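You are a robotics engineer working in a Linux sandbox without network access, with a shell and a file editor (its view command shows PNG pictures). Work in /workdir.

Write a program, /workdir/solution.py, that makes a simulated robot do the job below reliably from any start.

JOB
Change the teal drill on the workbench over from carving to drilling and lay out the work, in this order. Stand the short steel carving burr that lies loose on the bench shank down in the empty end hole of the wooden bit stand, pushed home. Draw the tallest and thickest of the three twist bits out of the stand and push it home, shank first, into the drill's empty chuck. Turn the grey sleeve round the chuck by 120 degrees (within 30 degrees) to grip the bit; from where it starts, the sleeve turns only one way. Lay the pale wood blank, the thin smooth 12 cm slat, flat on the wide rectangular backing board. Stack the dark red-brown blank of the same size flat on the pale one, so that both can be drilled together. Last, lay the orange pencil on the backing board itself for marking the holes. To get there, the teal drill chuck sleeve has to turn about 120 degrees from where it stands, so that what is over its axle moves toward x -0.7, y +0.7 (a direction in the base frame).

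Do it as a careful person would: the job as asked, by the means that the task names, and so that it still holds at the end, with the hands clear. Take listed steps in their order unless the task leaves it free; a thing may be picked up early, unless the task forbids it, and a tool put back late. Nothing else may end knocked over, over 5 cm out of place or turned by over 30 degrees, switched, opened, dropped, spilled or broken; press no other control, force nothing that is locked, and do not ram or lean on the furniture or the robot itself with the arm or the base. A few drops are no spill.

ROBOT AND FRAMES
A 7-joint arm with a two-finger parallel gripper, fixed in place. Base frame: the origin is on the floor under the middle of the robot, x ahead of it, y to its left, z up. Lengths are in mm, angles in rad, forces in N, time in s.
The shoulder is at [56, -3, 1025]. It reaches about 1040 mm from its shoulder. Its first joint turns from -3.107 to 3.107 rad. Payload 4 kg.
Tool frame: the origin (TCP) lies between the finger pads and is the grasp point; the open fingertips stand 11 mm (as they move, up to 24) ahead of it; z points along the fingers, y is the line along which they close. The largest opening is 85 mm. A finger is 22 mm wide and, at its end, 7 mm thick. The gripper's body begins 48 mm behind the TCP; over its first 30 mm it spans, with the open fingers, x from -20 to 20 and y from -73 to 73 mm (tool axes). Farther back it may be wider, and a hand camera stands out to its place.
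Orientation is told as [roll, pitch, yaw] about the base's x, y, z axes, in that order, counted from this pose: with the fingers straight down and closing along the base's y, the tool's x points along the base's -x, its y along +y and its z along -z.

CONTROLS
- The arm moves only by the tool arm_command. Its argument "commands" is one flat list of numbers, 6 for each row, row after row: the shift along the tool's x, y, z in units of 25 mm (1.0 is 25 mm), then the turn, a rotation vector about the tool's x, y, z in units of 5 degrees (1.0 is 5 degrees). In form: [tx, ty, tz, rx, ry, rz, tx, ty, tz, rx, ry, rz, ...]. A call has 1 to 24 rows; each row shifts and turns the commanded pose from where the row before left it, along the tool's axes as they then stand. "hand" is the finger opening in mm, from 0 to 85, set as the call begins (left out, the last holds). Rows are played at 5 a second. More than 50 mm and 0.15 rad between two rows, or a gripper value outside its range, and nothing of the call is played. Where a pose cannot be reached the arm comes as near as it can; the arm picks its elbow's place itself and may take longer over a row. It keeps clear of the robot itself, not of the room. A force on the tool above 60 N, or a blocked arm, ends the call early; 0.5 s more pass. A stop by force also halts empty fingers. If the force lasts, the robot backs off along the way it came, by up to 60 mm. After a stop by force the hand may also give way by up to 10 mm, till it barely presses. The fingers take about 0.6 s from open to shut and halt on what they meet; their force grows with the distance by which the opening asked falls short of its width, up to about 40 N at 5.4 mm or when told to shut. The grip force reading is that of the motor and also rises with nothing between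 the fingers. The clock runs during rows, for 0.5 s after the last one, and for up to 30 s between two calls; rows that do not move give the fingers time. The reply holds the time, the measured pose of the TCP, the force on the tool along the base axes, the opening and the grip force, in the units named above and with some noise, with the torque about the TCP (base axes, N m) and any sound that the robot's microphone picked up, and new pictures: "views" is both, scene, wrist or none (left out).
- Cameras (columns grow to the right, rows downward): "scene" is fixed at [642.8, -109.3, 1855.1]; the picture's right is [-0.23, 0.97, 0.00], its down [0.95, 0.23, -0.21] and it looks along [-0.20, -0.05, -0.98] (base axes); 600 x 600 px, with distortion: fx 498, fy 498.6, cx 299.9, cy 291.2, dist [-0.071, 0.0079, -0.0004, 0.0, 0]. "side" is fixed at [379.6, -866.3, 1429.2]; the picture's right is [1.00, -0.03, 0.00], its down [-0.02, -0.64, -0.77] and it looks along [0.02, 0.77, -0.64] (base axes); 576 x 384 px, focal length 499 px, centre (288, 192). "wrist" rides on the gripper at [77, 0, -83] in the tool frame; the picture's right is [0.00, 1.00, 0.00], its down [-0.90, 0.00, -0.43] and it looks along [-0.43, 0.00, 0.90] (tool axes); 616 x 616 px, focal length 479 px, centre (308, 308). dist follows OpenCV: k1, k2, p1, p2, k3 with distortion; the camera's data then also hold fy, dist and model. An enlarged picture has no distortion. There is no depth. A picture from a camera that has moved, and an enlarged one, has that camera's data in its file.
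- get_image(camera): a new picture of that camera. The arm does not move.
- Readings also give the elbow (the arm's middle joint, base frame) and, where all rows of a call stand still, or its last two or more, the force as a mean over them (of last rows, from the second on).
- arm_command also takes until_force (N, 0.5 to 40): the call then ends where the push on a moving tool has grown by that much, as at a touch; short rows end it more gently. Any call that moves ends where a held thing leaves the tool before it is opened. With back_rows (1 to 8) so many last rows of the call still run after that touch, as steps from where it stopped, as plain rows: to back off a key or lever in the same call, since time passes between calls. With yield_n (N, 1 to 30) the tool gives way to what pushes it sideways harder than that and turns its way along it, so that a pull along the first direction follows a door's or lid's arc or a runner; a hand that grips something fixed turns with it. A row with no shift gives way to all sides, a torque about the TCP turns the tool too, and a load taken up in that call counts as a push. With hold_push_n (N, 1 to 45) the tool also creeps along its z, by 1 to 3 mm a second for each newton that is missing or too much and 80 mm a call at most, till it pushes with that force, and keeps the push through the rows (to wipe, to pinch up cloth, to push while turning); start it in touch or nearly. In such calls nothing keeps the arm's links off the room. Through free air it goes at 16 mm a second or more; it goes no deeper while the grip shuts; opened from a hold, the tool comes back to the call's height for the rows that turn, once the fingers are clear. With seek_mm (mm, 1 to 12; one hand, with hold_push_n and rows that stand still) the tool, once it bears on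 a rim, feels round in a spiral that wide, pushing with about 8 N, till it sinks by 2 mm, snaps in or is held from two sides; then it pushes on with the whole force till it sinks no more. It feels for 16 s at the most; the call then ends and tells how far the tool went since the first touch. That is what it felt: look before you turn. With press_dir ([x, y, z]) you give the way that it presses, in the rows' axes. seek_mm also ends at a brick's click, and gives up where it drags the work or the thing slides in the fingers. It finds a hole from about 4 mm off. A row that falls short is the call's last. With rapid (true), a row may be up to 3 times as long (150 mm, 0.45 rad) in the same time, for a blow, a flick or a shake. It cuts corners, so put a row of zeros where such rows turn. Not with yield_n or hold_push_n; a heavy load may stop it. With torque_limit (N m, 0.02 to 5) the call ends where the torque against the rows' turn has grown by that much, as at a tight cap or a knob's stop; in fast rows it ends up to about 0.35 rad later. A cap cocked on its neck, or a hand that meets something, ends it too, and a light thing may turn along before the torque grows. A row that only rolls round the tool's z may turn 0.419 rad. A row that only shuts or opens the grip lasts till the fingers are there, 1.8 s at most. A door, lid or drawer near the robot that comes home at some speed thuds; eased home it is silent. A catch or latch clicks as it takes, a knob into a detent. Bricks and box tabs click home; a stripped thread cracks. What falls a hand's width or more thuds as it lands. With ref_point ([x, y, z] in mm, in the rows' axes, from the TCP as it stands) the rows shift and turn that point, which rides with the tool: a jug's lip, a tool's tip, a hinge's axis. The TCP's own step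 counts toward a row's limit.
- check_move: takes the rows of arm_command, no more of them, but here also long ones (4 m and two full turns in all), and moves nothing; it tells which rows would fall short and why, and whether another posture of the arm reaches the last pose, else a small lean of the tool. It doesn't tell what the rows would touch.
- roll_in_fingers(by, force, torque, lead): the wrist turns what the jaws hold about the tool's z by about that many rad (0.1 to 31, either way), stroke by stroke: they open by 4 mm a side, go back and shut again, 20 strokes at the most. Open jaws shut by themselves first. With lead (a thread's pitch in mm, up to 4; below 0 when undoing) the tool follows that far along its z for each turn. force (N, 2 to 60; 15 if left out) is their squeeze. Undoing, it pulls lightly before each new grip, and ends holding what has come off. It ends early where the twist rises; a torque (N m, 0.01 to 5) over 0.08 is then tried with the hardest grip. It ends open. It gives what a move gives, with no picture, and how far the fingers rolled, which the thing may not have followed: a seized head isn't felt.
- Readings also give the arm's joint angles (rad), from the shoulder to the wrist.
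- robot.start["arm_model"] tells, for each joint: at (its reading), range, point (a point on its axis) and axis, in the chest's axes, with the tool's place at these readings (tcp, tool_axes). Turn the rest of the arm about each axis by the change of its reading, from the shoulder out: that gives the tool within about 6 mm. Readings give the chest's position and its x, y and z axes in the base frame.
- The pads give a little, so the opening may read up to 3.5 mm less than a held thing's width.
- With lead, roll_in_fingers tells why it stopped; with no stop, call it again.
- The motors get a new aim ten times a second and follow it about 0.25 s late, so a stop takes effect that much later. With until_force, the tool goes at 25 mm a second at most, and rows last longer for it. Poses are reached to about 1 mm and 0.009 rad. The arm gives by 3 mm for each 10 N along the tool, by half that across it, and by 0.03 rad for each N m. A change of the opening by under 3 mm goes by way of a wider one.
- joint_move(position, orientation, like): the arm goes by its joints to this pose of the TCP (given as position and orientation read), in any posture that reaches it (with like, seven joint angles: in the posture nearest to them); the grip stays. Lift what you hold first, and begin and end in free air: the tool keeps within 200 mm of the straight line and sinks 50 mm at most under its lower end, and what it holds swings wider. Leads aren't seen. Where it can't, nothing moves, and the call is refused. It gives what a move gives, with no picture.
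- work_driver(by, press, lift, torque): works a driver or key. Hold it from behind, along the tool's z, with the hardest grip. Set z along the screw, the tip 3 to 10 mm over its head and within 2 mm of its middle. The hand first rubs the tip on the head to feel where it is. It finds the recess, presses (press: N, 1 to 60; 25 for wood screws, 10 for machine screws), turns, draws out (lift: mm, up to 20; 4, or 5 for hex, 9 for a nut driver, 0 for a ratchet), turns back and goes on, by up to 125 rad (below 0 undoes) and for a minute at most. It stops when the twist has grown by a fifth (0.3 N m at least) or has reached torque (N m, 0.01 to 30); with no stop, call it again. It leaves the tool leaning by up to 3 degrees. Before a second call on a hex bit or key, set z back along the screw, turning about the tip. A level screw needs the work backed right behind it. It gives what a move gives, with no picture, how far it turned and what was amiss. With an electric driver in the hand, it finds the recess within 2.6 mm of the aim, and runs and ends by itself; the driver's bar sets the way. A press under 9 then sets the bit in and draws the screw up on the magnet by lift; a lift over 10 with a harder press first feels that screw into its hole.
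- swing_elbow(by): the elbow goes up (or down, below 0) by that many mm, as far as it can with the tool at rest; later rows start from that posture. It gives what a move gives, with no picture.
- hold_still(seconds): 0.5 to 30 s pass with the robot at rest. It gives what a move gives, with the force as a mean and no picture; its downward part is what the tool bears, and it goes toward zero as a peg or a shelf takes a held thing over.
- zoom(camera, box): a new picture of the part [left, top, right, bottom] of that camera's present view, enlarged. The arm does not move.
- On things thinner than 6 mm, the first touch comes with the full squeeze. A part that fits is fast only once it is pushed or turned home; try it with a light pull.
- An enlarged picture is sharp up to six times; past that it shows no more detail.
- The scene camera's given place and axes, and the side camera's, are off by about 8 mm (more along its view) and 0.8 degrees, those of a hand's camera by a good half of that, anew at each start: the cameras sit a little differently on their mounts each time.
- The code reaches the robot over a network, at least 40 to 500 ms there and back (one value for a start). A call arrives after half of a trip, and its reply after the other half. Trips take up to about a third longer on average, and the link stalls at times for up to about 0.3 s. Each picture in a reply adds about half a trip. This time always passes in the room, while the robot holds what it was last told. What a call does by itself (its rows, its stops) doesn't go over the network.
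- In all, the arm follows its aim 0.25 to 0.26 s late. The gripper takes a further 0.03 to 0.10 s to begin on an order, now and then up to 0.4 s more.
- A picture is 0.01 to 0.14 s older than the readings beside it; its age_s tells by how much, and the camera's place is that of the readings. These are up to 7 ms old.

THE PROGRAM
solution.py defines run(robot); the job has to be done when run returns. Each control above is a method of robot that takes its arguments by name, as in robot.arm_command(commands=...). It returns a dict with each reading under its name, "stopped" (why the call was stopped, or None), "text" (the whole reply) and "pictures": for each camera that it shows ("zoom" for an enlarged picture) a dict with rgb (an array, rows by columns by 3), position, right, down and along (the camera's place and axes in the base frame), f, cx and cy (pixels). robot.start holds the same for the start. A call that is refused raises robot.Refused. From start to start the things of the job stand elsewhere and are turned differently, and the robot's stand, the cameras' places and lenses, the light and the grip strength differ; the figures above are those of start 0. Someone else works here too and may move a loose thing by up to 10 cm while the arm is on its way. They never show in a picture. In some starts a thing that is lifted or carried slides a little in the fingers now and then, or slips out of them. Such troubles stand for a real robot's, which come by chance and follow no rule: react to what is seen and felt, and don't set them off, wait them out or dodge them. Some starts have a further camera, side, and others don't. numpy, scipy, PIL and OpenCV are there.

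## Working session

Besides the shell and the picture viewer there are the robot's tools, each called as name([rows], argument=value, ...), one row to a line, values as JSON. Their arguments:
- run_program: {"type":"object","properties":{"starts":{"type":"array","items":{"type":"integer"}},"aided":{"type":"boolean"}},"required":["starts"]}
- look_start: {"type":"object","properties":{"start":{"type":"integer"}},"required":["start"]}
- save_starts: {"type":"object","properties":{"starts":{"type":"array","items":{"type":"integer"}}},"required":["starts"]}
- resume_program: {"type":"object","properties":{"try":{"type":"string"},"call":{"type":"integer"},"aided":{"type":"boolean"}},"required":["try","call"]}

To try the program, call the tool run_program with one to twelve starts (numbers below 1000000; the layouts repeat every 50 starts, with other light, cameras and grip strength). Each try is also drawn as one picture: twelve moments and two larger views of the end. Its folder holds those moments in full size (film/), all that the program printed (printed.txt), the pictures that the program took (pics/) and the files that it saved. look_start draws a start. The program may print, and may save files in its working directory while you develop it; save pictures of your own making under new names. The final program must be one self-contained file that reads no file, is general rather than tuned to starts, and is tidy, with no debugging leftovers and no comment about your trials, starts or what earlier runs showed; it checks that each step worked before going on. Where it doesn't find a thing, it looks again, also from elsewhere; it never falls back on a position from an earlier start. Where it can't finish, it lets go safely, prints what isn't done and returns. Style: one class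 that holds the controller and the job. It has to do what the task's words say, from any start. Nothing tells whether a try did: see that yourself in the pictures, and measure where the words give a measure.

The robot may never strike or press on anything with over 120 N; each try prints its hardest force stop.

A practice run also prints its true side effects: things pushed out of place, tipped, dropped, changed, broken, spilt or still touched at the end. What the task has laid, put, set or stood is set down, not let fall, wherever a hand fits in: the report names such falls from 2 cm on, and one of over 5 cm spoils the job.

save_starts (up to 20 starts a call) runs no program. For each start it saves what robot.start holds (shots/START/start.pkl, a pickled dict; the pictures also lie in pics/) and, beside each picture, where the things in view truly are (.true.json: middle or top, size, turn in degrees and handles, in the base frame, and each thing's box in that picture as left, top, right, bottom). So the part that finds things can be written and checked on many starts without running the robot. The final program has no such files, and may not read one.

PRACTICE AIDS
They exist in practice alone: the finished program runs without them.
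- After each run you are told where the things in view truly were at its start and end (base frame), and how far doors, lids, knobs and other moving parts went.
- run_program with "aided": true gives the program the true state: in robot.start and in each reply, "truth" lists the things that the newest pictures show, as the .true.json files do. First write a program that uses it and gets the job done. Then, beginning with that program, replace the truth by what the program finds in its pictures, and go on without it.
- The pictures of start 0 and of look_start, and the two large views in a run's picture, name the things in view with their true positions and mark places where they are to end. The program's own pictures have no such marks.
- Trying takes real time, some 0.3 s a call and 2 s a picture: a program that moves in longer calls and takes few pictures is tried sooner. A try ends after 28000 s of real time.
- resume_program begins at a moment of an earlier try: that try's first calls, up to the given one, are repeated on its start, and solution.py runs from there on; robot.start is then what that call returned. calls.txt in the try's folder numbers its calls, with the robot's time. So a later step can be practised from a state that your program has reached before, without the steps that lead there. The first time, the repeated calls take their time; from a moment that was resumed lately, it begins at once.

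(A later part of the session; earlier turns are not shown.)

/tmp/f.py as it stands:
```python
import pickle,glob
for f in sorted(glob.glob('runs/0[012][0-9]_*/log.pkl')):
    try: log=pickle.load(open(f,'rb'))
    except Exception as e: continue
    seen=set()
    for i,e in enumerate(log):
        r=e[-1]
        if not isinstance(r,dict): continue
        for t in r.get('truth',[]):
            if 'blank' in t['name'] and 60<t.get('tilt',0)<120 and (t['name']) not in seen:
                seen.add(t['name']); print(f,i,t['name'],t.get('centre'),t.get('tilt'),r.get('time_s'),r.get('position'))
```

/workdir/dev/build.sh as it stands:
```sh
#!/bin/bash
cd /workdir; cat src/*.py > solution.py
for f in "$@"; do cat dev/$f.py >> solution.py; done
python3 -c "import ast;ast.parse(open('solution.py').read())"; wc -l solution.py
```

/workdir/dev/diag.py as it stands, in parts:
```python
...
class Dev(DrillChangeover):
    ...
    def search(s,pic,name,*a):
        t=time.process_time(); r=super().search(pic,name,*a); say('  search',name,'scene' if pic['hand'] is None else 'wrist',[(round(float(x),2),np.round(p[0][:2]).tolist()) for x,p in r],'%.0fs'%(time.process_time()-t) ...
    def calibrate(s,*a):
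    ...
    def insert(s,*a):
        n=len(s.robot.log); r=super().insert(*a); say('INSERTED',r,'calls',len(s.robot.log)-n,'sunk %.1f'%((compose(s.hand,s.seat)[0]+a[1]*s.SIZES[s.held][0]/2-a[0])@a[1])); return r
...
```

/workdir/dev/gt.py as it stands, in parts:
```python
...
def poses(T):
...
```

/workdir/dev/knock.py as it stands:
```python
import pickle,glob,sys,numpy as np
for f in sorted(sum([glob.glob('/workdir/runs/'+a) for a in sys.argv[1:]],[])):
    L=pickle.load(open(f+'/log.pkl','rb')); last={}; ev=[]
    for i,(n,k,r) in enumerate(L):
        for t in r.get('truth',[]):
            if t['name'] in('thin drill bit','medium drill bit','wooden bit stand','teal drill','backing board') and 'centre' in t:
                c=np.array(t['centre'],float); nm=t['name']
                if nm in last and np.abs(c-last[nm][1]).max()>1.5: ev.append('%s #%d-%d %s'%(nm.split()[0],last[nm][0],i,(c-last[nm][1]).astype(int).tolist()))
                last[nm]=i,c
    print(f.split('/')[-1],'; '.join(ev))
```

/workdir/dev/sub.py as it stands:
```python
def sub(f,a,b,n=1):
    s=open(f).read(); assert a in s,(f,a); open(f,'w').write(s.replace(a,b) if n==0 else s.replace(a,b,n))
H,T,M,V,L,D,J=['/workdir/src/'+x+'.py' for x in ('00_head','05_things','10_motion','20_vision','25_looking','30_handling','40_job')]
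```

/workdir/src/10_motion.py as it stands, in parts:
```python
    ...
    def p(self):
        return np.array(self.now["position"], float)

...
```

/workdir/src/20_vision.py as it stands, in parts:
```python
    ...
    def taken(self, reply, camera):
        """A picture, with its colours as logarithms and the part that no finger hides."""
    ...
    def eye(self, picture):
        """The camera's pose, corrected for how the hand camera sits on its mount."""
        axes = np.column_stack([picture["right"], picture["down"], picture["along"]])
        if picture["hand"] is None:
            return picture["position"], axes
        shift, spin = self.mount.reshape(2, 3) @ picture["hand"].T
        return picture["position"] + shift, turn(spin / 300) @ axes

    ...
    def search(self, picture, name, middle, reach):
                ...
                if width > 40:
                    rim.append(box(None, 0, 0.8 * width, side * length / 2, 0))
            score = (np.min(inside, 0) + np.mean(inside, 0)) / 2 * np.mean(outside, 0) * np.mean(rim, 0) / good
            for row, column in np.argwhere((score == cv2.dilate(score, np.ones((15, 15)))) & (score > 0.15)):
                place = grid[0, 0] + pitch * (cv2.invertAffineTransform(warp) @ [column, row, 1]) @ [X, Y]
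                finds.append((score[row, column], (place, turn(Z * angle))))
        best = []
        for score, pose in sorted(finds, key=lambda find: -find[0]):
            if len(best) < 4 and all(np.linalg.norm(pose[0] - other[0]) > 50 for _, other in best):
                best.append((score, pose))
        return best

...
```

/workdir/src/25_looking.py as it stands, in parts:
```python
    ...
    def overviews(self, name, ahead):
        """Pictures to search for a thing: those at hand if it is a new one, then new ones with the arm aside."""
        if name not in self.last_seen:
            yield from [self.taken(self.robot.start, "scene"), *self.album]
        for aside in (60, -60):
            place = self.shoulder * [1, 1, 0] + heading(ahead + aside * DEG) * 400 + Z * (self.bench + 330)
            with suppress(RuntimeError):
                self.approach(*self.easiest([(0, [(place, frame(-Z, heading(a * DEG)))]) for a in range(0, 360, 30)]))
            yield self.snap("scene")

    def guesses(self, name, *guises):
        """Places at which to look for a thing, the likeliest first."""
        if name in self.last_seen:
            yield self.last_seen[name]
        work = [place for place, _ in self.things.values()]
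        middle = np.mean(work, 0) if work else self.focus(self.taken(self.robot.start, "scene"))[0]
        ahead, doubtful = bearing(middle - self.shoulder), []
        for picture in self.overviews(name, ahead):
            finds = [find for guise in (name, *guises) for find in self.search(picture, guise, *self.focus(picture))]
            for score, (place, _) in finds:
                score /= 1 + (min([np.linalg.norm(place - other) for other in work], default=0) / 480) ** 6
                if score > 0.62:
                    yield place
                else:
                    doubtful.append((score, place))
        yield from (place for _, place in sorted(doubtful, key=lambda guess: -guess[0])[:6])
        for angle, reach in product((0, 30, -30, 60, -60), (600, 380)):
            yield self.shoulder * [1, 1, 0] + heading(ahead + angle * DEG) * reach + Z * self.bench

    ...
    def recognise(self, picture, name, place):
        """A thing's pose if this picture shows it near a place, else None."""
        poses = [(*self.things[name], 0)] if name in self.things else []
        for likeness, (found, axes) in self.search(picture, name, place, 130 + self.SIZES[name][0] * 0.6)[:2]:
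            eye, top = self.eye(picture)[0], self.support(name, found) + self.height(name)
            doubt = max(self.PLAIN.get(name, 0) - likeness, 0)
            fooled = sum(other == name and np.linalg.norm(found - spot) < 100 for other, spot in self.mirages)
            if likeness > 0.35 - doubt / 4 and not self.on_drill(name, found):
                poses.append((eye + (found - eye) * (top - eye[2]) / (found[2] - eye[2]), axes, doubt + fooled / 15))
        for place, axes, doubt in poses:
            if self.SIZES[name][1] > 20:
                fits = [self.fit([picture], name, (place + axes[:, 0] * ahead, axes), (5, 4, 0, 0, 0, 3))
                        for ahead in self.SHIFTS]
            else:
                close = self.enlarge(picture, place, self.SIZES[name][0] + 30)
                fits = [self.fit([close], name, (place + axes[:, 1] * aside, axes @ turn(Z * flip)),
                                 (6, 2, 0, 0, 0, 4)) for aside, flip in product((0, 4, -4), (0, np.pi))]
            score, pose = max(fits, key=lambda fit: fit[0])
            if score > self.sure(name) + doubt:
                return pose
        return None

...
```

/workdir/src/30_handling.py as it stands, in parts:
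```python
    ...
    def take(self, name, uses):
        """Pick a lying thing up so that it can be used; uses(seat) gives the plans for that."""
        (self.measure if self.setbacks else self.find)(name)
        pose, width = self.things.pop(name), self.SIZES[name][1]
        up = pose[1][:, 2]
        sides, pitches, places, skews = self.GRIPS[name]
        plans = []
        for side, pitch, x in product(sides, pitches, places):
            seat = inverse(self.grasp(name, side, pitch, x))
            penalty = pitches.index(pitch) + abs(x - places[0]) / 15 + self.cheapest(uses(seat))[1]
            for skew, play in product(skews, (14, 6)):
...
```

run_program(starts=[164,181,172,185,186,187,189,214], aided=false)

```text
start 164: the program ran to its end; ended at 788 s after 431 calls; force stops 0; side effects: none; picture: runs/030_start164/film.png
truly, at the start (base frame, mm): carving burr middle [40.0, -454.0, 803.0], turned 28.0 degrees; fourth stand hole top [138.0, -530.0, 808.0], turned -90.0 degrees; thick drill bit middle [166.0, -530.0, 857.0], turned 180.0 degrees; teal drill chuck mouth top [4.0, -654.0, 835.0], turned 89.0 degrees; teal drill chuck sleeve middle [-9.0, -654.0, 835.0], turned to 0.0 degrees (shut 0.0, open 240.0); pale wood blank middle [318.0, -449.0, 809.0], turned 112.0 degrees; backing board top [450.0, -660.0, 822.0], turned -90.0 degrees; dark wood blank middle [652.0, -443.0, 809.0], turned -131.0 degrees; orange pencil middle [467.0, -413.0, 803.0], turned 135.0 degrees; medium drill bit middle [194.0, -530.0, 852.0], turned 180.0 degrees; thin drill bit middle [222.0, -530.0, 847.0], turned 180.0 degrees; wooden bit stand middle [180.0, -530.0, 817.0], turned 180.0 degrees; teal drill chuck middle [1.0, -654.0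, 835.0], turned to 0.0 degrees (shut 0.0, open 360.0); teal drill middle [-147.0, -730.0, 827.0], turned 0.0 degrees
truly, at the end (base frame, mm): carving burr middle [139.0, -529.0, 834.0], turned -13.0 degrees; fourth stand hole top [138.0, -530.0, 808.0], turned -90.0 degrees; thick drill bit middle [53.0, -656.0, 832.0], turned -100.0 degrees; teal drill chuck mouth top [4.0, -655.0, 835.0], turned 88.0 degrees; teal drill chuck sleeve middle [-9.0, -654.0, 835.0], turned to 120.2 degrees (shut 0.0, open 240.0); pale wood blank middle [349.0, -639.0, 831.0], turned 180.0 degrees; backing board top [450.0, -660.0, 822.0], turned -90.0 degrees; dark wood blank middle [348.0, -639.0, 849.0], turned 180.0 degrees; orange pencil middle [501.0, -657.0, 825.0], turned 160.0 degrees; backing board middle [450.0, -660.0, 811.0], turned 180.0 degrees; wood paring middle [560.0, -765.0, 802.0], turned 10.0 degrees; sanding block middle [640.0, -830.0, 815.0], turned 180.0 degrees; thin drill bit middle [222.0, -530.0, 847.0], turned 180.0 degrees; medium drill bit middle [194.0, -530.0, 852.0], turned 180.0 degrees; open polish tin middle [490.0, -935.0, 814.0], turned -90.0 degrees; wood paring middle [780.0, -610.0, 802.0], turned -30.0 degrees
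truly, parts that move: teal drill chuck sleeve turns from 0 (shut) to 240 (open) degrees: 0 at the start, 0 to 120.2 on the way, 120.2 at the end; teal drill chuck turns from 0 (shut) to 360 (open) degrees: 0 at the start, -0.1 to 0 on the way, -0.1 at the end; middle bench drawer slides from 0 (shut) to 360 (open) mm: 0 at the start, 0 to 0 on the way, 0 at the end; teal drill trigger slides from 0 (shut) to 9 (open) mm: -0 at the start, -0 to -0 on the way, -0 at the end; teal drill direction switch slides from 0 (shut) to 6 (open) mm: -0 at the start, -0 to -0 on the way, -0 at the end; teal drill lock button slides from 0 (shut) to 4 (open) mm: -0 at the start, -0 to -0 on the way, -0 at the end; vice jaw slides from -30 (shut) to 15 (open) mm: 0 at the start, 0 to 0 on the way, 0 at the end; vice screw bar turns from -2700 (shut) to 1350 (open) degrees: 0 at the start, 0 to 0 on the way, 0 at the end
lay_pale: the pale blank is no longer where it was
stack_dark: the dark blank slipped out of the fingers
The job is done.
calls 431 cpu 93 MB 290

start 181: the program ran to its end; ended at 1436 s after 735 calls; force stops 0; side effects: none; picture: runs/030_start181/film.png
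truly, at the start (base frame, mm): carving burr middle [40.0, -404.0, 803.0], turned 28.0 degrees; fourth stand hole top [138.0, -480.0, 808.0], turned -90.0 degrees; thick drill bit middle [166.0, -480.0, 857.0], turned 180.0 degrees; teal drill chuck mouth top [4.0, -604.0, 835.0], turned 89.0 degrees; teal drill chuck sleeve middle [-9.0, -604.0, 835.0], turned to 0.0 degrees (shut 0.0, open 240.0); pale wood blank middle [340.0, -317.0, 809.0], turned 64.0 degrees; backing board top [450.0, -610.0, 822.0], turned -90.0 degrees; dark wood blank middle [397.0, -483.0, 809.0], turned 180.0 degrees; orange pencil middle [707.0, -308.0, 803.0], turned -146.0 degrees; vice screw bar middle [880.0, -259.0, 850.0], turned to 0.0 degrees (shut -2700.0, open 1350.0); thin drill bit middle [222.0, -480.0, 847.0], turned 180.0 degrees
truly, at the end (base frame, mm): carving burr middle [137.0, -480.0, 834.0], turned -2.0 degrees; fourth stand hole top [138.0, -480.0, 808.0], turned -90.0 degrees; thick drill bit middle [53.0, -605.0, 832.0], turned 66.0 degrees; teal drill chuck mouth top [4.0, -604.0, 835.0], turned 88.0 degrees; teal drill chuck sleeve middle [-9.0, -604.0, 835.0], turned to 118.6 degrees (shut 0.0, open 240.0); pale wood blank middle [350.0, -610.0, 831.0], turned 0.0 degrees; backing board top [450.0, -610.0, 822.0], turned -90.0 degrees; dark wood blank middle [349.0, -609.0, 849.0], turned -180.0 degrees; orange pencil middle [501.0, -591.0, 825.0], turned 180.0 degrees; backing board middle [450.0, -610.0, 811.0], turned 180.0 degrees; wood paring middle [560.0, -715.0, 802.0], turned 10.0 degrees; thin drill bit middle [222.0, -480.0, 847.0], turned 180.0 degrees; sanding block middle [640.0, -780.0, 815.0], turned 180.0 degrees; medium drill bit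 middle [194.0, -480.0, 852.0], turned 180.0 degrees; open polish tin middle [490.0, -885.0, 814.0], turned -90.0 degrees; wood paring middle [780.0, -560.0, 802.0], turned -30.0 degrees
truly, parts that move: teal drill chuck sleeve turns from 0 (shut) to 240 (open) degrees: 0 at the start, 0 to 118.6 on the way, 118.6 at the end; vice screw bar turns from -2700 (shut) to 1350 (open) degrees: 0 at the start, 0 to 0 on the way, 0 at the end; teal drill chuck turns from 0 (shut) to 360 (open) degrees: 0 at the start, -0.1 to 0 on the way, -0.1 at the end; middle bench drawer slides from 0 (shut) to 360 (open) mm: 0 at the start, 0 to 0 on the way, 0 at the end; teal drill direction switch slides from 0 (shut) to 6 (open) mm: -0 at the start, -0 to -0 on the way, -0 at the end; teal drill trigger slides from 0 (shut) to 9 (open) mm: -0 at the start, -0 to -0 on the way, -0 at the end; teal drill lock button slides from 0 (shut) to 4 (open) mm: -0 at the start, -0 to -0 on the way, -0 at the end; left bench drawer slides from 0 (shut) to 360 (open) mm: 0 at the start, 0 to 0 on the way, 0 at the end
stand_burr: the arm cannot reach it
stand_burr: the pictures of the burr disagree
stand_burr: the pictures of the burr disagree
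stand_burr: the pictures of the burr disagree
stack_dark: the dark blank slipped out of the fingers
stack_dark: the dark blank slipped out of the fingers
The job is done.
calls 736 cpu 182 MB 291

start 172: the program ran to its end; ended at 683 s after 378 calls; force stops 0; side effects: none; picture: runs/030_start172/film.png
truly, at the start (base frame, mm): carving burr middle [40.0, -404.0, 803.0], turned 28.0 degrees; fourth stand hole top [138.0, -480.0, 808.0], turned -90.0 degrees; thick drill bit middle [166.0, -480.0, 857.0], turned 180.0 degrees; teal drill chuck mouth top [4.0, -604.0, 835.0], turned 89.0 degrees; teal drill chuck sleeve middle [-9.0, -604.0, 835.0], turned to 0.0 degrees (shut 0.0, open 240.0); pale wood blank middle [168.0, -378.0, 809.0], turned 129.0 degrees; backing board top [450.0, -610.0, 822.0], turned -90.0 degrees; dark wood blank middle [367.0, -323.0, 809.0], turned 16.0 degrees; orange pencil middle [621.0, -328.0, 803.0], turned -130.0 degrees; medium drill bit middle [194.0, -480.0, 852.0], turned 180.0 degrees; thin drill bit middle [222.0, -480.0, 847.0], turned 180.0 degrees; wooden bit stand middle [180.0, -480.0, 817.0], turned 180.0 degrees; teal drill chuck middle [1.0, -604.0, 835.0], turned to 0.0 degrees (shut 0.0, open 360.0)
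truly, at the end (base frame, mm): carving burr middle [139.0, -479.0, 834.0], turned -21.0 degrees; fourth stand hole top [138.0, -480.0, 808.0], turned -90.0 degrees; thick drill bit middle [53.0, -605.0, 832.0], turned 69.0 degrees; teal drill chuck mouth top [4.0, -605.0, 835.0], turned 88.0 degrees; teal drill chuck sleeve middle [-9.0, -604.0, 835.0], turned to 118.9 degrees (shut 0.0, open 240.0); pale wood blank middle [353.0, -611.0, 831.0], turned 180.0 degrees; backing board top [450.0, -610.0, 822.0], turned -90.0 degrees; dark wood blank middle [354.0, -611.0, 849.0], turned 0.0 degrees; orange pencil middle [501.0, -589.0, 825.0], turned -180.0 degrees; backing board middle [450.0, -610.0, 811.0], turned 180.0 degrees; wood paring middle [560.0, -715.0, 802.0], turned 10.0 degrees; thin drill bit middle [222.0, -480.0, 847.0], turned 180.0 degrees; sanding block middle [640.0, -780.0, 815.0], turned 180.0 degrees; medium drill bit middle [194.0, -480.0, 852.0], turned 180.0 degrees; wood paring middle [780.0, -560.0, 802.0], turned -30.0 degrees; open polish tin middle [490.0, -885.0, 814.0], turned -90.0 degrees
truly, parts that move: teal drill chuck sleeve turns from 0 (shut) to 240 (open) degrees: 0 at the start, 0 to 118.9 on the way, 118.9 at the end; teal drill chuck turns from 0 (shut) to 360 (open) degrees: 0 at the start, 0 to 0.1 on the way, 0 at the end; teal drill direction switch slides from 0 (shut) to 6 (open) mm: -0 at the start, -0 to -0 on the way, -0 at the end; teal drill trigger slides from 0 (shut) to 9 (open) mm: -0 at the start, -0 to -0 on the way, -0 at the end; teal drill lock button slides from 0 (shut) to 4 (open) mm: -0 at the start, -0 to -0 on the way, -0 at the end; vice screw bar turns from -2700 (shut) to 1350 (open) degrees: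 0 at the start, 0 to 0 on the way, 0 at the end; vice jaw slides from -30 (shut) to 15 (open) mm: 0 at the start, 0 to 0 on the way, 0 at the end; middle bench drawer slides from 0 (shut) to 360 (open) mm: 0 at the start, 0 to 0 on the way, 0 at the end
lay_pale: the pale blank is no longer where it was
The job is done.
calls 379 cpu 82 MB 285

start 185: the program ran to its end; ended at 860 s after 453 calls; force stops 0; side effects: none; picture: runs/030_start185/film.png
truly, at the start (base frame, mm): carving burr middle [40.0, -454.0, 803.0], turned 28.0 degrees; fourth stand hole top [138.0, -530.0, 808.0], turned -90.0 degrees; thick drill bit middle [166.0, -530.0, 857.0], turned 180.0 degrees; teal drill chuck mouth top [4.0, -654.0, 835.0], turned 89.0 degrees; teal drill chuck sleeve middle [-9.0, -654.0, 835.0], turned to 0.0 degrees (shut 0.0, open 240.0); pale wood blank middle [330.0, -411.0, 809.0], turned 63.0 degrees; backing board top [450.0, -660.0, 822.0], turned -90.0 degrees; dark wood blank middle [479.0, -554.0, 809.0], turned 179.0 degrees; orange pencil middle [672.0, -454.0, 803.0], turned 153.0 degrees; medium drill bit middle [194.0, -530.0, 852.0], turned -180.0 degrees; thin drill bit middle [222.0, -530.0, 847.0], turned 180.0 degrees; wooden bit stand middle [180.0, -530.0, 817.0], turned 180.0 degrees; teal drill chuck middle [1.0, -654.0, 835.0], turned to 0.0 degrees (shut 0.0, open 360.0)
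truly, at the end (base frame, mm): carving burr middle [139.0, -530.0, 834.0], turned -7.0 degrees; fourth stand hole top [138.0, -530.0, 808.0], turned -90.0 degrees; thick drill bit middle [53.0, -656.0, 832.0], turned -100.0 degrees; teal drill chuck mouth top [4.0, -655.0, 835.0], turned 88.0 degrees; teal drill chuck sleeve middle [-9.0, -655.0, 835.0], turned to 118.4 degrees (shut 0.0, open 240.0); pale wood blank middle [351.0, -660.0, 831.0], turned 0.0 degrees; backing board top [450.0, -660.0, 822.0], turned -90.0 degrees; dark wood blank middle [350.0, -661.0, 849.0], turned 180.0 degrees; orange pencil middle [501.0, -657.0, 825.0], turned 160.0 degrees; backing board middle [450.0, -660.0, 811.0], turned 180.0 degrees; wood paring middle [560.0, -765.0, 802.0], turned 10.0 degrees; sanding block middle [640.0, -830.0, 815.0], turned 180.0 degrees; medium drill bit middle [194.0, -530.0, 852.0], turned 180.0 degrees; open polish tin middle [490.0, -935.0, 814.0], turned -90.0 degrees; wood paring middle [780.0, -610.0, 802.0], turned -30.0 degrees; wood paring middle [210.0, -770.0, 802.0], turned -60.0 degrees
truly, parts that move: teal drill chuck sleeve turns from 0 (shut) to 240 (open) degrees: 0 at the start, 0 to 118.4 on the way, 118.4 at the end; teal drill chuck turns from 0 (shut) to 360 (open) degrees: 0 at the start, 0 to 0.3 on the way, 0.1 at the end; middle bench drawer slides from 0 (shut) to 360 (open) mm: 0 at the start, 0 to 0 on the way, 0 at the end; teal drill direction switch slides from 0 (shut) to 6 (open) mm: -0 at the start, -0 to -0 on the way, -0 at the end; teal drill trigger slides from 0 (shut) to 9 (open) mm: -0 at the start, -0 to -0 on the way, -0 at the end; teal drill lock button slides from 0 (shut) to 4 (open) mm: -0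 at the start, -0 to -0 on the way, -0 at the end; vice jaw slides from -30 (shut) to 15 (open) mm: 0 at the start, 0 to 0 on the way, 0 at the end; vice screw bar turns from -2700 (shut) to 1350 (open) degrees: 0 at the start, 0 to 0 on the way, 0 at the end
stack_dark: the fingers met something beside the dark blank
stack_dark: the fingers met something beside the dark blank
The job is done.
calls 453 cpu 96 MB 288

start 186: the program ran to its end; ended at 718 s after 398 calls; force stops 0; side effects: none; picture: runs/030_start186/film.png
truly, at the start (base frame, mm): carving burr middle [454.0, 40.0, 803.0], turned 118.0 degrees; fourth stand hole top [530.0, 138.0, 808.0], turned 0.0 degrees; thick drill bit middle [530.0, 166.0, 857.0], turned -90.0 degrees; teal drill chuck mouth top [654.0, 4.0, 835.0], turned 179.0 degrees; teal drill chuck sleeve middle [654.0, -9.0, 835.0], turned to 0.0 degrees (shut 0.0, open 240.0); pale wood blank middle [478.0, 301.0, 809.0], turned 9.0 degrees; backing board top [660.0, 450.0, 822.0], turned 0.0 degrees; dark wood blank middle [435.0, 517.0, 809.0], turned -81.0 degrees; orange pencil middle [547.0, 749.0, 803.0], turned -120.0 degrees; thin drill bit middle [530.0, 222.0, 847.0], turned -90.0 degrees; medium drill bit middle [530.0, 194.0, 852.0], turned -90.0 degrees; wooden bit stand middle [530.0, 180.0, 817.0], turned -90.0 degrees
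truly, at the end (base frame, mm): carving burr middle [531.0, 139.0, 834.0], turned 88.0 degrees; fourth stand hole top [530.0, 138.0, 808.0], turned 0.0 degrees; thick drill bit middle [655.0, 53.0, 832.0], turned 161.0 degrees; teal drill chuck mouth top [655.0, 4.0, 835.0], turned 178.0 degrees; teal drill chuck sleeve middle [654.0, -9.0, 835.0], turned to 120.5 degrees (shut 0.0, open 240.0); pale wood blank middle [660.0, 350.0, 831.0], turned -90.0 degrees; backing board top [660.0, 450.0, 822.0], turned 0.0 degrees; dark wood blank middle [659.0, 349.0, 849.0], turned -90.0 degrees; orange pencil middle [661.0, 501.0, 825.0], turned -90.0 degrees; backing board middle [660.0, 450.0, 811.0], turned -90.0 degrees; wood paring middle [765.0, 560.0, 802.0], turned 100.0 degrees; sanding block middle [830.0, 640.0, 815.0], turned -90.0 degrees; medium drill bit middle [530.0, 194.0, 852.0], turned -90.0 degrees; open polish tin middle [935.0, 490.0, 814.0], turned 0.0 degrees; wood paring middle [770.0, 210.0, 802.0], turned 30.0 degrees; wood paring middle [610.0, 780.0, 802.0], turned 60.0 degrees
truly, parts that move: teal drill chuck sleeve turns from 0 (shut) to 240 (open) degrees: 0 at the start, 0 to 120.6 on the way, 120.5 at the end; teal drill chuck turns from 0 (shut) to 360 (open) degrees: 0 at the start, -0.1 to 0 on the way, -0.1 at the end; middle bench drawer slides from 0 (shut) to 360 (open) mm: 0 at the start, 0 to 0 on the way, 0 at the end; teal drill trigger slides from 0 (shut) to 9 (open) mm: -0 at the start, -0 to -0 on the way, -0 at the end; teal drill direction switch slides from 0 (shut) to 6 (open) mm: -0 at the start, -0 to -0 on the way, -0 at the end; teal drill lock button slides from 0 (shut) to 4 (open) mm: -0 at the start, -0 to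 -0 on the way, -0 at the end; vice jaw slides from -30 (shut) to 15 (open) mm: 0 at the start, 0 to 0 on the way, 0 at the end; vice screw bar turns from -2700 (shut) to 1350 (open) degrees: 0 at the start, 0 to 0 on the way, 0 at the end
lay_pale: the pale blank is no longer where it was
The job is done.
calls 399 cpu 87 MB 287

start 187: the program ran to its end; ended at 709 s after 349 calls; force stops 0; side effects: none; picture: runs/030_start187/film.png
truly, at the start (base frame, mm): carving burr middle [90.0, -404.0, 803.0], turned 28.0 degrees; fourth stand hole top [188.0, -480.0, 808.0], turned -90.0 degrees; thick drill bit middle [216.0, -480.0, 857.0], turned 180.0 degrees; teal drill chuck mouth top [54.0, -604.0, 835.0], turned 89.0 degrees; teal drill chuck sleeve middle [41.0, -604.0, 835.0], turned to 0.0 degrees (shut 0.0, open 240.0); pale wood blank middle [178.0, -393.0, 809.0], turned -30.0 degrees; backing board top [500.0, -610.0, 822.0], turned -90.0 degrees; dark wood blank middle [741.0, -465.0, 809.0], turned -6.0 degrees; orange pencil middle [782.0, -306.0, 803.0], turned 20.0 degrees
truly, at the end (base frame, mm): carving burr middle [188.0, -479.0, 834.0], turned -1.0 degrees; fourth stand hole top [188.0, -480.0, 808.0], turned -90.0 degrees; thick drill bit middle [103.0, -606.0, 832.0], turned 80.0 degrees; teal drill chuck mouth top [54.0, -605.0, 835.0], turned 88.0 degrees; teal drill chuck sleeve middle [41.0, -605.0, 835.0], turned to 119.7 degrees (shut 0.0, open 240.0); pale wood blank middle [401.0, -610.0, 831.0], turned 0.0 degrees; backing board top [500.0, -610.0, 822.0], turned -90.0 degrees; dark wood blank middle [400.0, -611.0, 849.0], turned 0.0 degrees; orange pencil middle [568.0, -613.0, 825.0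], turned -20.0 degrees; backing board middle [500.0, -610.0, 811.0], turned 180.0 degrees; wood paring middle [610.0, -715.0, 802.0], turned 10.0 degrees; sanding block middle [690.0, -780.0, 815.0], turned 180.0 degrees; medium drill bit middle [244.0, -480.0, 852.0], turned -180.0 degrees; open polish tin middle [540.0, -885.0, 814.0], turned -90.0 degrees; wood paring middle [830.0, -560.0, 802.0], turned -30.0 degrees; wood paring middle [260.0, -720.0, 802.0], turned -60.0 degrees
truly, parts that move: teal drill chuck sleeve turns from 0 (shut) to 240 (open) degrees: 0 at the start, 0 to 119.7 on the way, 119.7 at the end; teal drill chuck turns from 0 (shut) to 360 (open) degrees: 0 at the start, -0.1 to 0 on the way, -0.1 at the end; middle bench drawer slides from 0 (shut) to 360 (open) mm: 0 at the start, 0 to 0 on the way, 0 at the end; teal drill direction switch slides from 0 (shut) to 6 (open) mm: -0 at the start, -0 to -0 on the way, -0 at the end; teal drill trigger slides from 0 (shut) to 9 (open) mm: -0 at the start, -0 to -0 on the way, -0 at the end; teal drill lock button slides from 0 (shut) to 4 (open) mm: -0 at the start, -0 to -0 on the way, -0 at the end; vice jaw slides from -30 (shut) to 15 (open) mm: 0 at the start, 0 to 0 on the way, 0 at the end; vice screw bar turns from -2700 (shut) to 1350 (open) degrees: 0 at the start, 0 to 0 on the way, 0 at the end
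The job is done.
calls 350 cpu 80 MB 286

start 189: the program ran to its end; ended at 784 s after 388 calls; force stops 0; side effects: none; picture: runs/030_start189/film.png
truly, at the start (base frame, mm): carving burr middle [354.0, -10.0, 803.0], turned 118.0 degrees; fourth stand hole top [430.0, 88.0, 808.0], turned 0.0 degrees; thick drill bit middle [430.0, 116.0, 857.0], turned -90.0 degrees; teal drill chuck mouth top [554.0, -46.0, 835.0], turned 179.0 degrees; teal drill chuck sleeve middle [554.0, -59.0, 835.0], turned to 0.0 degrees (shut 0.0, open 240.0); pale wood blank middle [259.0, 409.0, 809.0], turned -38.0 degrees; backing board top [560.0, 400.0, 822.0], turned 0.0 degrees; dark wood blank middle [290.0, 186.0, 809.0], turned 141.0 degrees; orange pencil middle [367.0, 575.0, 803.0], turned -121.0 degrees; medium drill bit middle [430.0, 144.0, 852.0], turned -90.0 degrees; thin drill bit middle [430.0, 172.0, 847.0], turned -90.0 degrees; teal drill chuck middle [554.0, -49.0, 835.0], turned to 0.0 degrees (shut 0.0, open 360.0); wooden bit stand middle [430.0, 130.0, 817.0], turned -90.0 degrees; wood paring middle [670.0, 160.0, 802.0], turned 30.0 degrees; teal drill middle [630.0, -197.0, 827.0], turned 90.0 degrees; teal drill direction switch middle [596.0, -230.0, 827.0], slid to -0.0 (shut 0.0, open 6.0)
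truly, at the end (base frame, mm): fourth stand hole top [430.0, 88.0, 808.0], turned 0.0 degrees; thick drill bit middle [556.0, 3.0, 832.0], turned -77.0 degrees; teal drill chuck mouth top [554.0, -46.0, 835.0], turned 178.0 degrees; teal drill chuck sleeve middle [554.0, -59.0, 835.0], turned to 119.9 degrees (shut 0.0, open 240.0); pale wood blank middle [561.0, 300.0, 831.0], turned -90.0 degrees; backing board top [560.0, 400.0, 822.0], turned 0.0 degrees; dark wood blank middle [561.0, 300.0, 849.0], turned 91.0 degrees; orange pencil middle [559.0, 451.0, 825.0], turned -90.0 degrees; backing board middle [560.0, 400.0, 811.0], turned -90.0 degrees; wood paring middle [665.0, 510.0, 802.0], turned 100.0 degrees; sanding block middle [730.0, 590.0, 815.0], turned -90.0 degrees; open polish tin middle [835.0, 440.0, 814.0], turned 0.0 degrees; wood paring middle [670.0, 160.0, 802.0], turned 30.0 degrees; wood paring middle [510.0, 730.0, 802.0], turned 60.0 degrees; wooden bit stand middle [430.0, 130.0, 817.0], turned -90.0 degrees; paint brush middle [830.0, 270.0, 808.0], turned -90.0 degrees
truly, parts that move: teal drill chuck sleeve turns from 0 (shut) to 240 (open) degrees: 0 at the start, 0 to 119.9 on the way, 119.9 at the end; teal drill chuck turns from 0 (shut) to 360 (open) degrees: 0 at the start, 0 to 0.3 on the way, 0.2 at the end; teal drill direction switch slides from 0 (shut) to 6 (open) mm: -0 at the start, -0 to -0 on the way, -0 at the end; middle bench drawer slides from 0 (shut) to 360 (open) mm: 0 at the start, 0 to 0 on the way, 0 at the end; teal drill trigger slides from 0 (shut) to 9 (open) mm: -0 at the start, -0 to -0 on the way, -0 at the end; teal drill lock button slides from 0 (shut) to 4 (open) mm: -0 at the start, -0 to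 -0 on the way, -0 at the end; left bench drawer slides from 0 (shut) to 360 (open) mm: 0 at the start, 0 to 0 on the way, 0 at the end; vice jaw slides from -30 (shut) to 15 (open) mm: 0 at the start, 0 to 0 on the way, 0 at the end
lay_pencil: the pencil is no longer where it was
The job is done.
calls 388 cpu 85 MB 289

start 214: the program ran to its end; ended at 796 s after 390 calls; force stops 0; side effects: none; picture: runs/030_start214/film.png
truly, at the start (base frame, mm): carving burr middle [40.0, -454.0, 803.0], turned 28.0 degrees; fourth stand hole top [138.0, -530.0, 808.0], turned -90.0 degrees; thick drill bit middle [166.0, -530.0, 857.0], turned 180.0 degrees; teal drill chuck mouth top [4.0, -654.0, 835.0], turned 89.0 degrees; teal drill chuck sleeve middle [-9.0, -654.0, 835.0], turned to 0.0 degrees (shut 0.0, open 240.0); pale wood blank middle [318.0, -449.0, 809.0], turned 112.0 degrees; backing board top [450.0, -660.0, 822.0], turned -90.0 degrees; dark wood blank middle [652.0, -443.0, 809.0], turned -131.0 degrees; orange pencil middle [467.0, -413.0, 803.0], turned 135.0 degrees; medium drill bit middle [194.0, -530.0, 852.0], turned 180.0 degrees; wooden bit stand middle [180.0, -530.0, 817.0], turned 180.0 degrees; teal drill chuck middle [1.0, -654.0, 835.0], turned to 0.0 degrees (shut 0.0, open 360.0); teal drill middle [-147.0, -730.0, 827.0], turned 0.0 degrees; teal drill direction switch middle [-180.0, -696.0, 827.0], slid to -0.0 (shut 0.0, open 6.0); teal drill trigger middle [-187.0, -718.0, 828.0], slid to -0.0 (shut 0.0, open 9.0)
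truly, at the end (base frame, mm): carving burr middle [138.0, -530.0, 834.0], turned -3.0 degrees; fourth stand hole top [138.0, -530.0, 808.0], turned -90.0 degrees; thick drill bit middle [53.0, -655.0, 832.0], turned 80.0 degrees; teal drill chuck mouth top [4.0, -654.0, 835.0], turned 88.0 degrees; teal drill chuck sleeve middle [-9.0, -654.0, 835.0], turned to 120.2 degrees (shut 0.0, open 240.0); pale wood blank middle [350.0, -659.0, 831.0], turned 180.0 degrees; backing board top [450.0, -660.0, 822.0], turned -90.0 degrees; dark wood blank middle [349.0, -658.0, 849.0], turned -180.0 degrees; orange pencil middle [501.0, -656.0, 825.0], turned 160.0 degrees; backing board middle [450.0, -660.0, 811.0], turned 180.0 degrees; wood paring middle [560.0, -765.0, 802.0], turned 10.0 degrees; sanding block middle [640.0, -830.0, 815.0], turned 180.0 degrees; medium drill bit middle [194.0, -530.0, 852.0], turned -180.0 degrees; open polish tin middle [490.0, -935.0, 814.0], turned -90.0 degrees; wood paring middle [780.0, -610.0, 802.0], turned -30.0 degrees; wood paring middle [210.0, -770.0, 802.0], turned -60.0 degrees
truly, parts that move: teal drill chuck sleeve turns from 0 (shut) to 240 (open) degrees: 0 at the start, 0 to 120.3 on the way, 120.2 at the end; teal drill chuck turns from 0 (shut) to 360 (open) degrees: 0 at the start, 0 to 0.1 on the way, 0.1 at the end; teal drill direction switch slides from 0 (shut) to 6 (open) mm: -0 at the start, -0 to -0 on the way, -0 at the end; teal drill trigger slides from 0 (shut) to 9 (open) mm: -0 at the start, -0 to -0 on the way, -0 at the end; middle bench drawer slides from 0 (shut) to 360 (open) mm: 0 at the start, 0 to 0 on the way, 0 at the end; teal drill lock button slides from 0 (shut) to 4 (open) mm: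 -0 at the start, -0 to -0 on the way, -0 at the end; vice jaw slides from -30 (shut) to 15 (open) mm: 0 at the start, 0 to 0 on the way, 0 at the end; vice screw bar turns from -2700 (shut) to 1350 (open) degrees: 0 at the start, 0 to 0 on the way, 0 at the end
lay_pencil: the pencil is no longer where it was
The job is done.
calls 391 cpu 87 MB 286
```

```bash
cd /workdir; wc -l solution.py; cd dev; python3 knock.py '030*'; cd ..; grep -E 'search burr|FOUND burr|STEP stand|SETB' runs/030_start181/diag.txt | cut -c1-130 | head -60
```

```text
1322 solution.py
030_start164 
030_start172 
030_start181 
030_start185 
030_start186 
030_start187 
030_start189 
030_start214 
  search burr scene [(0.9, [886.0, -213.0]), (0.59, [601.0, -949.0]), (0.52, [-356.0, -573.0]), (0.51, [910.0, -129.0])] 2s
  search burr wrist [(0.73, [935.0, -233.0]), (0.61, [831.0, -233.0]), (0.32, [885.0, -253.0]), (0.28, [818.0, -340.0])] 0s
FOUND burr [ 937.6 -228.2  803. ] no truth
STEP stand_burr 0
  search burr wrist [(0.61, [925.0, -221.0]), (0.59, [835.0, -220.0]), (0.34, [879.0, -245.0]), (0.29, [895.0, -361.0])] 0s
FOUND burr [ 926.9 -217.   803. ] no truth
SETBACK stand_burr the arm cannot reach it
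STEP stand_burr 1
  search burr wrist [(0.67, [926.0, -228.0]), (0.54, [836.0, -227.0]), (0.35, [882.0, -255.0]), (0.28, [890.0, -368.0])] 0s
FOUND burr [ 928.4 -223.5  803. ] no truth
SETBACK stand_burr the pictures of the burr disagree
STEP stand_burr 2
  search burr scene [(0.86, [893.0, -213.0]), (0.6, [602.0, -949.0]), (0.54, [-355.0, -574.0]), (0.53, [909.0, -128.0])] 2s
  search burr wrist [(0.73, [933.0, -233.0]), (0.55, [841.0, -234.0]), (0.3, [820.0, -344.0]), (0.28, [890.0, -260.0])] 0s
FOUND burr [ 934.  -228.2  804. ] no truth
SETBACK stand_burr the pictures of the burr disagree
STEP stand_burr 3
  search burr scene [(0.87, [887.0, -213.0]), (0.6, [602.0, -949.0]), (0.54, [-356.0, -574.0]), (0.53, [909.0, -129.0])] 2s
  search burr wrist [(0.73, [929.0, -233.0]), (0.56, [847.0, -234.0]), (0.3, [820.0, -342.0]), (0.23, [888.0, -363.0])] 0s
FOUND burr [ 934.6 -228.   803.8] no truth
SETBACK stand_burr the pictures of the burr disagree
STEP stand_burr 4
  search burr scene [(0.87, [893.0, -214.0]), (0.6, [602.0, -949.0]), (0.54, [-355.0, -574.0]), (0.53, [909.0, -128.0])] 2s
  search burr wrist [(0.49, [826.0, -232.0]), (0.43, [945.0, -229.0]), (0.31, [820.0, -343.0]), (0.28, [883.0, -256.0])] 0s
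  search burr wrist [(0.51, [909.0, -483.0]), (0.34, [988.0, -472.0]), (0.32, [846.0, -252.0]), (0.3, [871.0, -449.0])] 0s
  search burr wrist [(0.51, [867.0, -238.0]), (0.43, [1136.0, -237.0]), (0.36, [911.0, -431.0]), (0.27, [1048.0, -298.0])] 0s
  search burr wrist [(0.96, [858.0, -203.0]), (0.52, [951.0, -205.0]), (0.43, [1111.0, -313.0]), (0.41, [902.0, -238.0])] 0s
  search burr wrist [(0.43, [969.0, -198.0]), (0.42, [916.0, -234.0]), (0.42, [823.0, -340.0]), (0.4, [875.0, -198.0])] 0s
  search burr wrist [(0.27, [339.0, -542.0]), (0.27, [159.0, -450.0]), (0.25, [151.0, -518.0]), (0.24, [201.0, -516.0])] 0s
  search burr wrist [(0.86, [42.0, -415.0]), (0.25, [75.0, -456.0]), (0.24, [283.0, -458.0]), (0.21, [309.0, -540.0])] 0s
  search burr wrist [(1.05, [40.0, -406.0]), (0.29, [163.0, -450.0]), (0.26, [109.0, -482.0]), (0.25, [17.0, -460.0])] 0s
FOUND burr [  40. -404.  804.] no truth
SETBACK stack_dark the dark blank slipped out of the fingers
SETBACK stack_dark the dark blank slipped out of the fingers
```

```bash
cd /workdir; awk '/STEP stack_dark 0/,/STEP lay_pencil/' runs/030_start185/diag.txt | grep -vE '  fit |joint|get_image|zoom|85.0|until_force.: 7' | cut -c1-175 | head -60
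```

```text
STEP stack_dark 0
find dark blank
  search dark blank wrist [(1.01, [480.0, -552.0]), (0.16, [354.0, -663.0])] 0s
FOUND dark blank [ 479.4 -554.1  818. ] no truth
   #291 546.1 arm_c {'hand': 59.0} [472.9, -553.5, 870.2] F[-0.23, -0.05, -0.04] T[0.01, -0.03, -0.01] w58.6/0.1  
WATCH dark blank no truth
   #293 548.8 arm_c {'until_force': 4.0} [474.3, -553.5, 834.3] F[-1.2, 2.6, -0.6] T[0.06, 0.0, -0.02] w58.2/0.1 stopped in row 9: the force on the tool changed by as much a 
   #294 550.4 arm_c  [472.1, -556.8, 870.3] F[0.4, 0.3, 0.5] T[0.02, 0.02, -0.02] w58.8/0.1  
SETBACK stack_dark the fingers met something beside the dark blank
   #295 552.5 arm_c  [473.5, -554.6, 989.9] F[0.5, -0.1, -0.1] T[0.02, 0.03, 0.0] w58.8/0.1  
STEP stack_dark 1
find dark blank
  search dark blank wrist [(0.98, [481.0, -555.0]), (0.15, [349.0, -666.0])] 0s
FOUND dark blank [ 479.3 -554.6  818. ] no truth
find dark blank
  search dark blank wrist [(1.01, [481.0, -553.0]), (0.17, [349.0, -664.0])] 0s
FOUND dark blank [ 479.3 -554.2  818. ] no truth
   #309 575.1 arm_c  [553.9, -423.7, 986.3] F[0.2, -0.1, 0.5] T[-0.06, 0.0, 0.01] w85.2/0.1  
   #321 592.2 arm_c  [428.1, -468.6, 985.4] F[0.3, -0.3, 0.8] T[0.05, -0.01, -0.01] w85.2/0.0  
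CAL [-4.  -1.3  6.4  0.5 -1.8  1.6] 801.3
MEASURED dark blank no truth
   #330 617.6 arm_c  [330.8, -604.4, 985.3] F[0.1, 0.5, 0.2] T[0.02, 0.04, 0.01] w85.2/0.0  
   #335 629.8 arm_c {'hand': 59.0} [474.4, -553.6, 869.3] F[0.03, 0.07, -0.04] T[-0.02, -0.02, -0.02] w59.4/0.0  
WATCH dark blank no truth
   #337 632.6 arm_c {'until_force': 4.0} [475.6, -555.1, 836.0] F[0.8, -0.1, 0.8] T[-0.02, -0.01, -0.03] w59.4/0.6 stopped in row 9: the force on the tool changed by as much a
   #338 634.1 arm_c  [476.1, -555.9, 870.7] F[-0.5, 0.1, -0.9] T[-0.01, 0.04, -0.02] w59.4/0.1  
   #339 636.3 arm_c  [477.8, -556.9, 986.8] F[0.6, 0.1, 0.3] T[-0.01, 0.0, -0.02] w59.4/0.0  
   #342 648.0 arm_c {'hand': 0.0} [480.6, -553.5, 883.9] F[0.18, 0.08, -0.09] T[-0.02, -0.02, 0.01] w0.0/31.3  
   #344 653.3 arm_c {'until_force': 3.0} [480.4, -554.9, 841.8] F[0.2, 0.0, 0.8] T[0.01, -0.03, -0.02] w0.0/31.3 stopped in row 13: the force on the tool changed by as much  
   #345 655.0 arm_c {'hold_push_n': 4.0} [480.5, -555.0, 841.8] F[-0.99, 1.19, 3.58] T[0.06, 0.02, -0.03] w0.0/31.2  
   #346 660.2 arm_c {'hold_push_n': 4.0} [539.7, -525.6, 841.7] F[-2.2, -0.3, 5.7] T[0.0, 0.07, 0.02] w0.0/31.2  
   #347 661.0 arm_c  [538.7, -524.6, 871.8] F[-0.8, 0.5, -3.1] T[-0.01, -0.04, -0.03] w0.0/31.2  
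SETBACK stack_dark the fingers met something beside the dark blank
   #348 662.5 arm_c {'hand': 12.0} [539.1, -525.2, 873.3] F[0.04, 0.33, 0.25] T[0.02, -0.02, -0.02] w12.1/0.0  
   #349 664.0 arm_c  [500.5, -484.9, 986.9] F[-0.7, 0.4, 0.4] T[-0.05, 0.0, -0.05] w12.1/0.1  
STEP stack_dark 2
find dark blank
  search dark blank wrist [(1.21, [535.0, -528.0]), (0.15, [349.0, -666.0])] 0s
FOUND dark blank [ 534.1 -528.   819.3] no truth
find dark blank
  search dark blank wrist [(1.08, [536.0, -529.0])] 0s
FOUND dark blank [ 534.7 -527.3  819.3] no truth
   #365 693.2 arm_c  [560.6, -382.8, 984.5] F[-0.1, -0.4, 0.2] T[0.04, 0.0, -0.04] w85.1/0.1  
   #378 719.4 arm_c  [393.5, -579.1, 985.2] F[-1.1, 0.3, 0.9] T[0.05, -0.06, 0.04] w85.1/0.1  
CAL [-4.  -1.4  6.1  0.2 -1.7  1.8] 801.3
MEASURED dark blank no truth
   #387 746.0 arm_c  [461.6, -453.0, 984.7] F[-2.1, 0.2, -0.3] T[-0.01, -0.04, 0.04] w85.1/0.0  
   #392 765.4 arm_c {'hand': 59.0} [529.2, -527.4, 870.3] F[-0.17, -0.03, 0.01] T[0.01, 0.0, -0.02] w59.1/0.0  
WATCH dark blank no truth
   #394 768.0 arm_c {'until_force': 4.0} [528.7, -527.2, 829.2] F[-0.1, -0.6, 0.4] T[0.02, 0.02, 0.01] w59.1/0.0  
WATCH dark blank no truth
   #396 769.2 arm_c  [528.9, -528.2, 830.0] F[0.3, 0.5, 0.0] T[0.01, 0.01, 0.03] w59.1/0.0  
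   #397 770.2 arm_c  [530.1, -525.8, 829.8] F[0.1, 0.4, -0.3] T[0.01, 0.03, 0.0] w59.1/0.2  
   #398 771.2 arm_c  [528.8, -527.2, 828.5] F[0.7, -0.1, 0.4] T[-0.03, 0.0, -0.01] w59.1/0.1  
   #399 771.9 arm_c {'until_force': 3.0} [529.1, -527.0, 825.6] F[-0.4, 0.9, 0.2] T[0.0, -0.05, 0.03] w59.1/0.1  
   #400 773.5 arm_c {'hand': 0.0} [529.1, -527.1, 825.7] F[0.09, -0.1, 0.08] T[0.0, 0.0, -0.02] w44.8/39.1  
   #401 775.0 arm_c  [529.9, -527.2, 876.4] F[-1.0, 0.1, -1.0] T[0.01, 0.0, 0.01] w44.8/38.2  
find pale blank
   #402 776.4 arm_c  [529.4, -526.6, 991.9] F[0.1, -0.1, -0.4] T[-0.01, -0.03, 0.02] w44.8/38.9  
   #405 781.8 arm_c  [245.9, -537.3, 976.9] F[-0.11, -0.08, -0.54] T[0.0, 0.02, 0.01] w44.8/39.0  
```

```bash
cd /workdir/dev; cat > /tmp/p.py <<'E'
from sub import *
sub(L,'yield from [self.taken(self.robot.start, "scene"), *self.album]','yield from [*self.album, self.taken(self.robot.start, "scene")]')
sub(L,'''    def guesses(self''','''    def fooled(self, name, place):
        """How often closer looks did not bear out a find of this thing near a place."""
        return sum(other == name and np.linalg.norm(place - spot) < 100 for other, spot in self.mirages)

    def guesses(self''')
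sub(L,'''                score /= 1 + (min([np.linalg.norm(place - other) for other in work], default=0) / 480) ** 6
''','''                away = min([np.linalg.norm(place - other) for other in work], default=0)
                score /= 1 + (away / 480) ** 6 + self.fooled(name, place)
''')
sub(L,'key=lambda guess: -guess[0])[:6])','key=lambda guess: -guess[0])[:10])')
sub(L,'''            fooled = sum(other == name and np.linalg.norm(found - spot) < 100 for other, spot in self.mirages)
''','')
sub(L,'''                poses.append((eye + (found - eye) * (top - eye[2]) / (found[2] - eye[2]), axes, doubt + fooled / 15))
''','''                doubt += self.fooled(name, found) / 12
                poses.append((eye + (found - eye) * (top - eye[2]) / (found[2] - eye[2]), axes, doubt))
''')
sub(V,'if len(best) < 4 and','if len(best) < 8 and')
sub(D,'(self.measure if self.setbacks else self.find)(name)','(self.measure if self.setbacks or name in self.PLAIN else self.find)(name)')
E
python3 -c "import sys;sys.path.insert(0,'.');exec(open('/tmp/p.py').read())"; sed -i 's/for x,p in r\],/for x,p in r[:4]],/' diag.py; cd ..; dev/build.sh diag; awk 'length>120{print FILENAME": "FNR": "length}' src/*.py; sed -n 26,68p src/25_looking.py
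```

```text
1327 solution.py
        return self.album[-1]

    def focus(self, picture):
        """The place on the bench in the middle of a picture, and how far round it the picture shows."""
        middle, = self.on_bench(picture, np.array([[picture["cx"], picture["cy"]]]))
        return middle, min(0.63 * np.linalg.norm(middle - picture["position"]), 750)

    def overviews(self, name, ahead):
        """Pictures to search for a thing: those at hand if it is a new one, then new ones with the arm aside."""
        if name not in self.last_seen:
            yield from [*self.album, self.taken(self.robot.start, "scene")]
        for aside in (60, -60):
            place = self.shoulder * [1, 1, 0] + heading(ahead + aside * DEG) * 400 + Z * (self.bench + 330)
            with suppress(RuntimeError):
                self.approach(*self.easiest([(0, [(place, frame(-Z, heading(a * DEG)))]) for a in range(0, 360, 30)]))
            yield self.snap("scene")

    def fooled(self, name, place):
        """How often closer looks did not bear out a find of this thing near a place."""
        return sum(other == name and np.linalg.norm(place - spot) < 100 for other, spot in self.mirages)

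    def guesses(self, name, *guises):
        """Places at which to look for a thing, the likeliest first."""
        if name in self.last_seen:
            yield self.last_seen[name]
        work = [place for place, _ in self.things.values()]
        middle = np.mean(work, 0) if work else self.focus(self.taken(self.robot.start, "scene"))[0]
        ahead, doubtful = bearing(middle - self.shoulder), []
        for picture in self.overviews(name, ahead):
            finds = [find for guise in (name, *guises) for find in self.search(picture, guise, *self.focus(picture))]
            for score, (place, _) in finds:
                away = min([np.linalg.norm(place - other) for other in work], default=0)
                score /= 1 + (away / 480) ** 6 + self.fooled(name, place)
                if score > 0.62:
                    yield place
                else:
                    doubtful.append((score, place))
        yield from (place for _, place in sorted(doubtful, key=lambda guess: -guess[0])[:10])
        for angle, reach in product((0, 30, -30, 60, -60), (600, 380)):
            yield self.shoulder * [1, 1, 0] + heading(ahead + angle * DEG) * reach + Z * self.bench

    def on_slab(self, name, place, margin=0.0):
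        """Whether a place is over a slab, and so far from its edges."""
```

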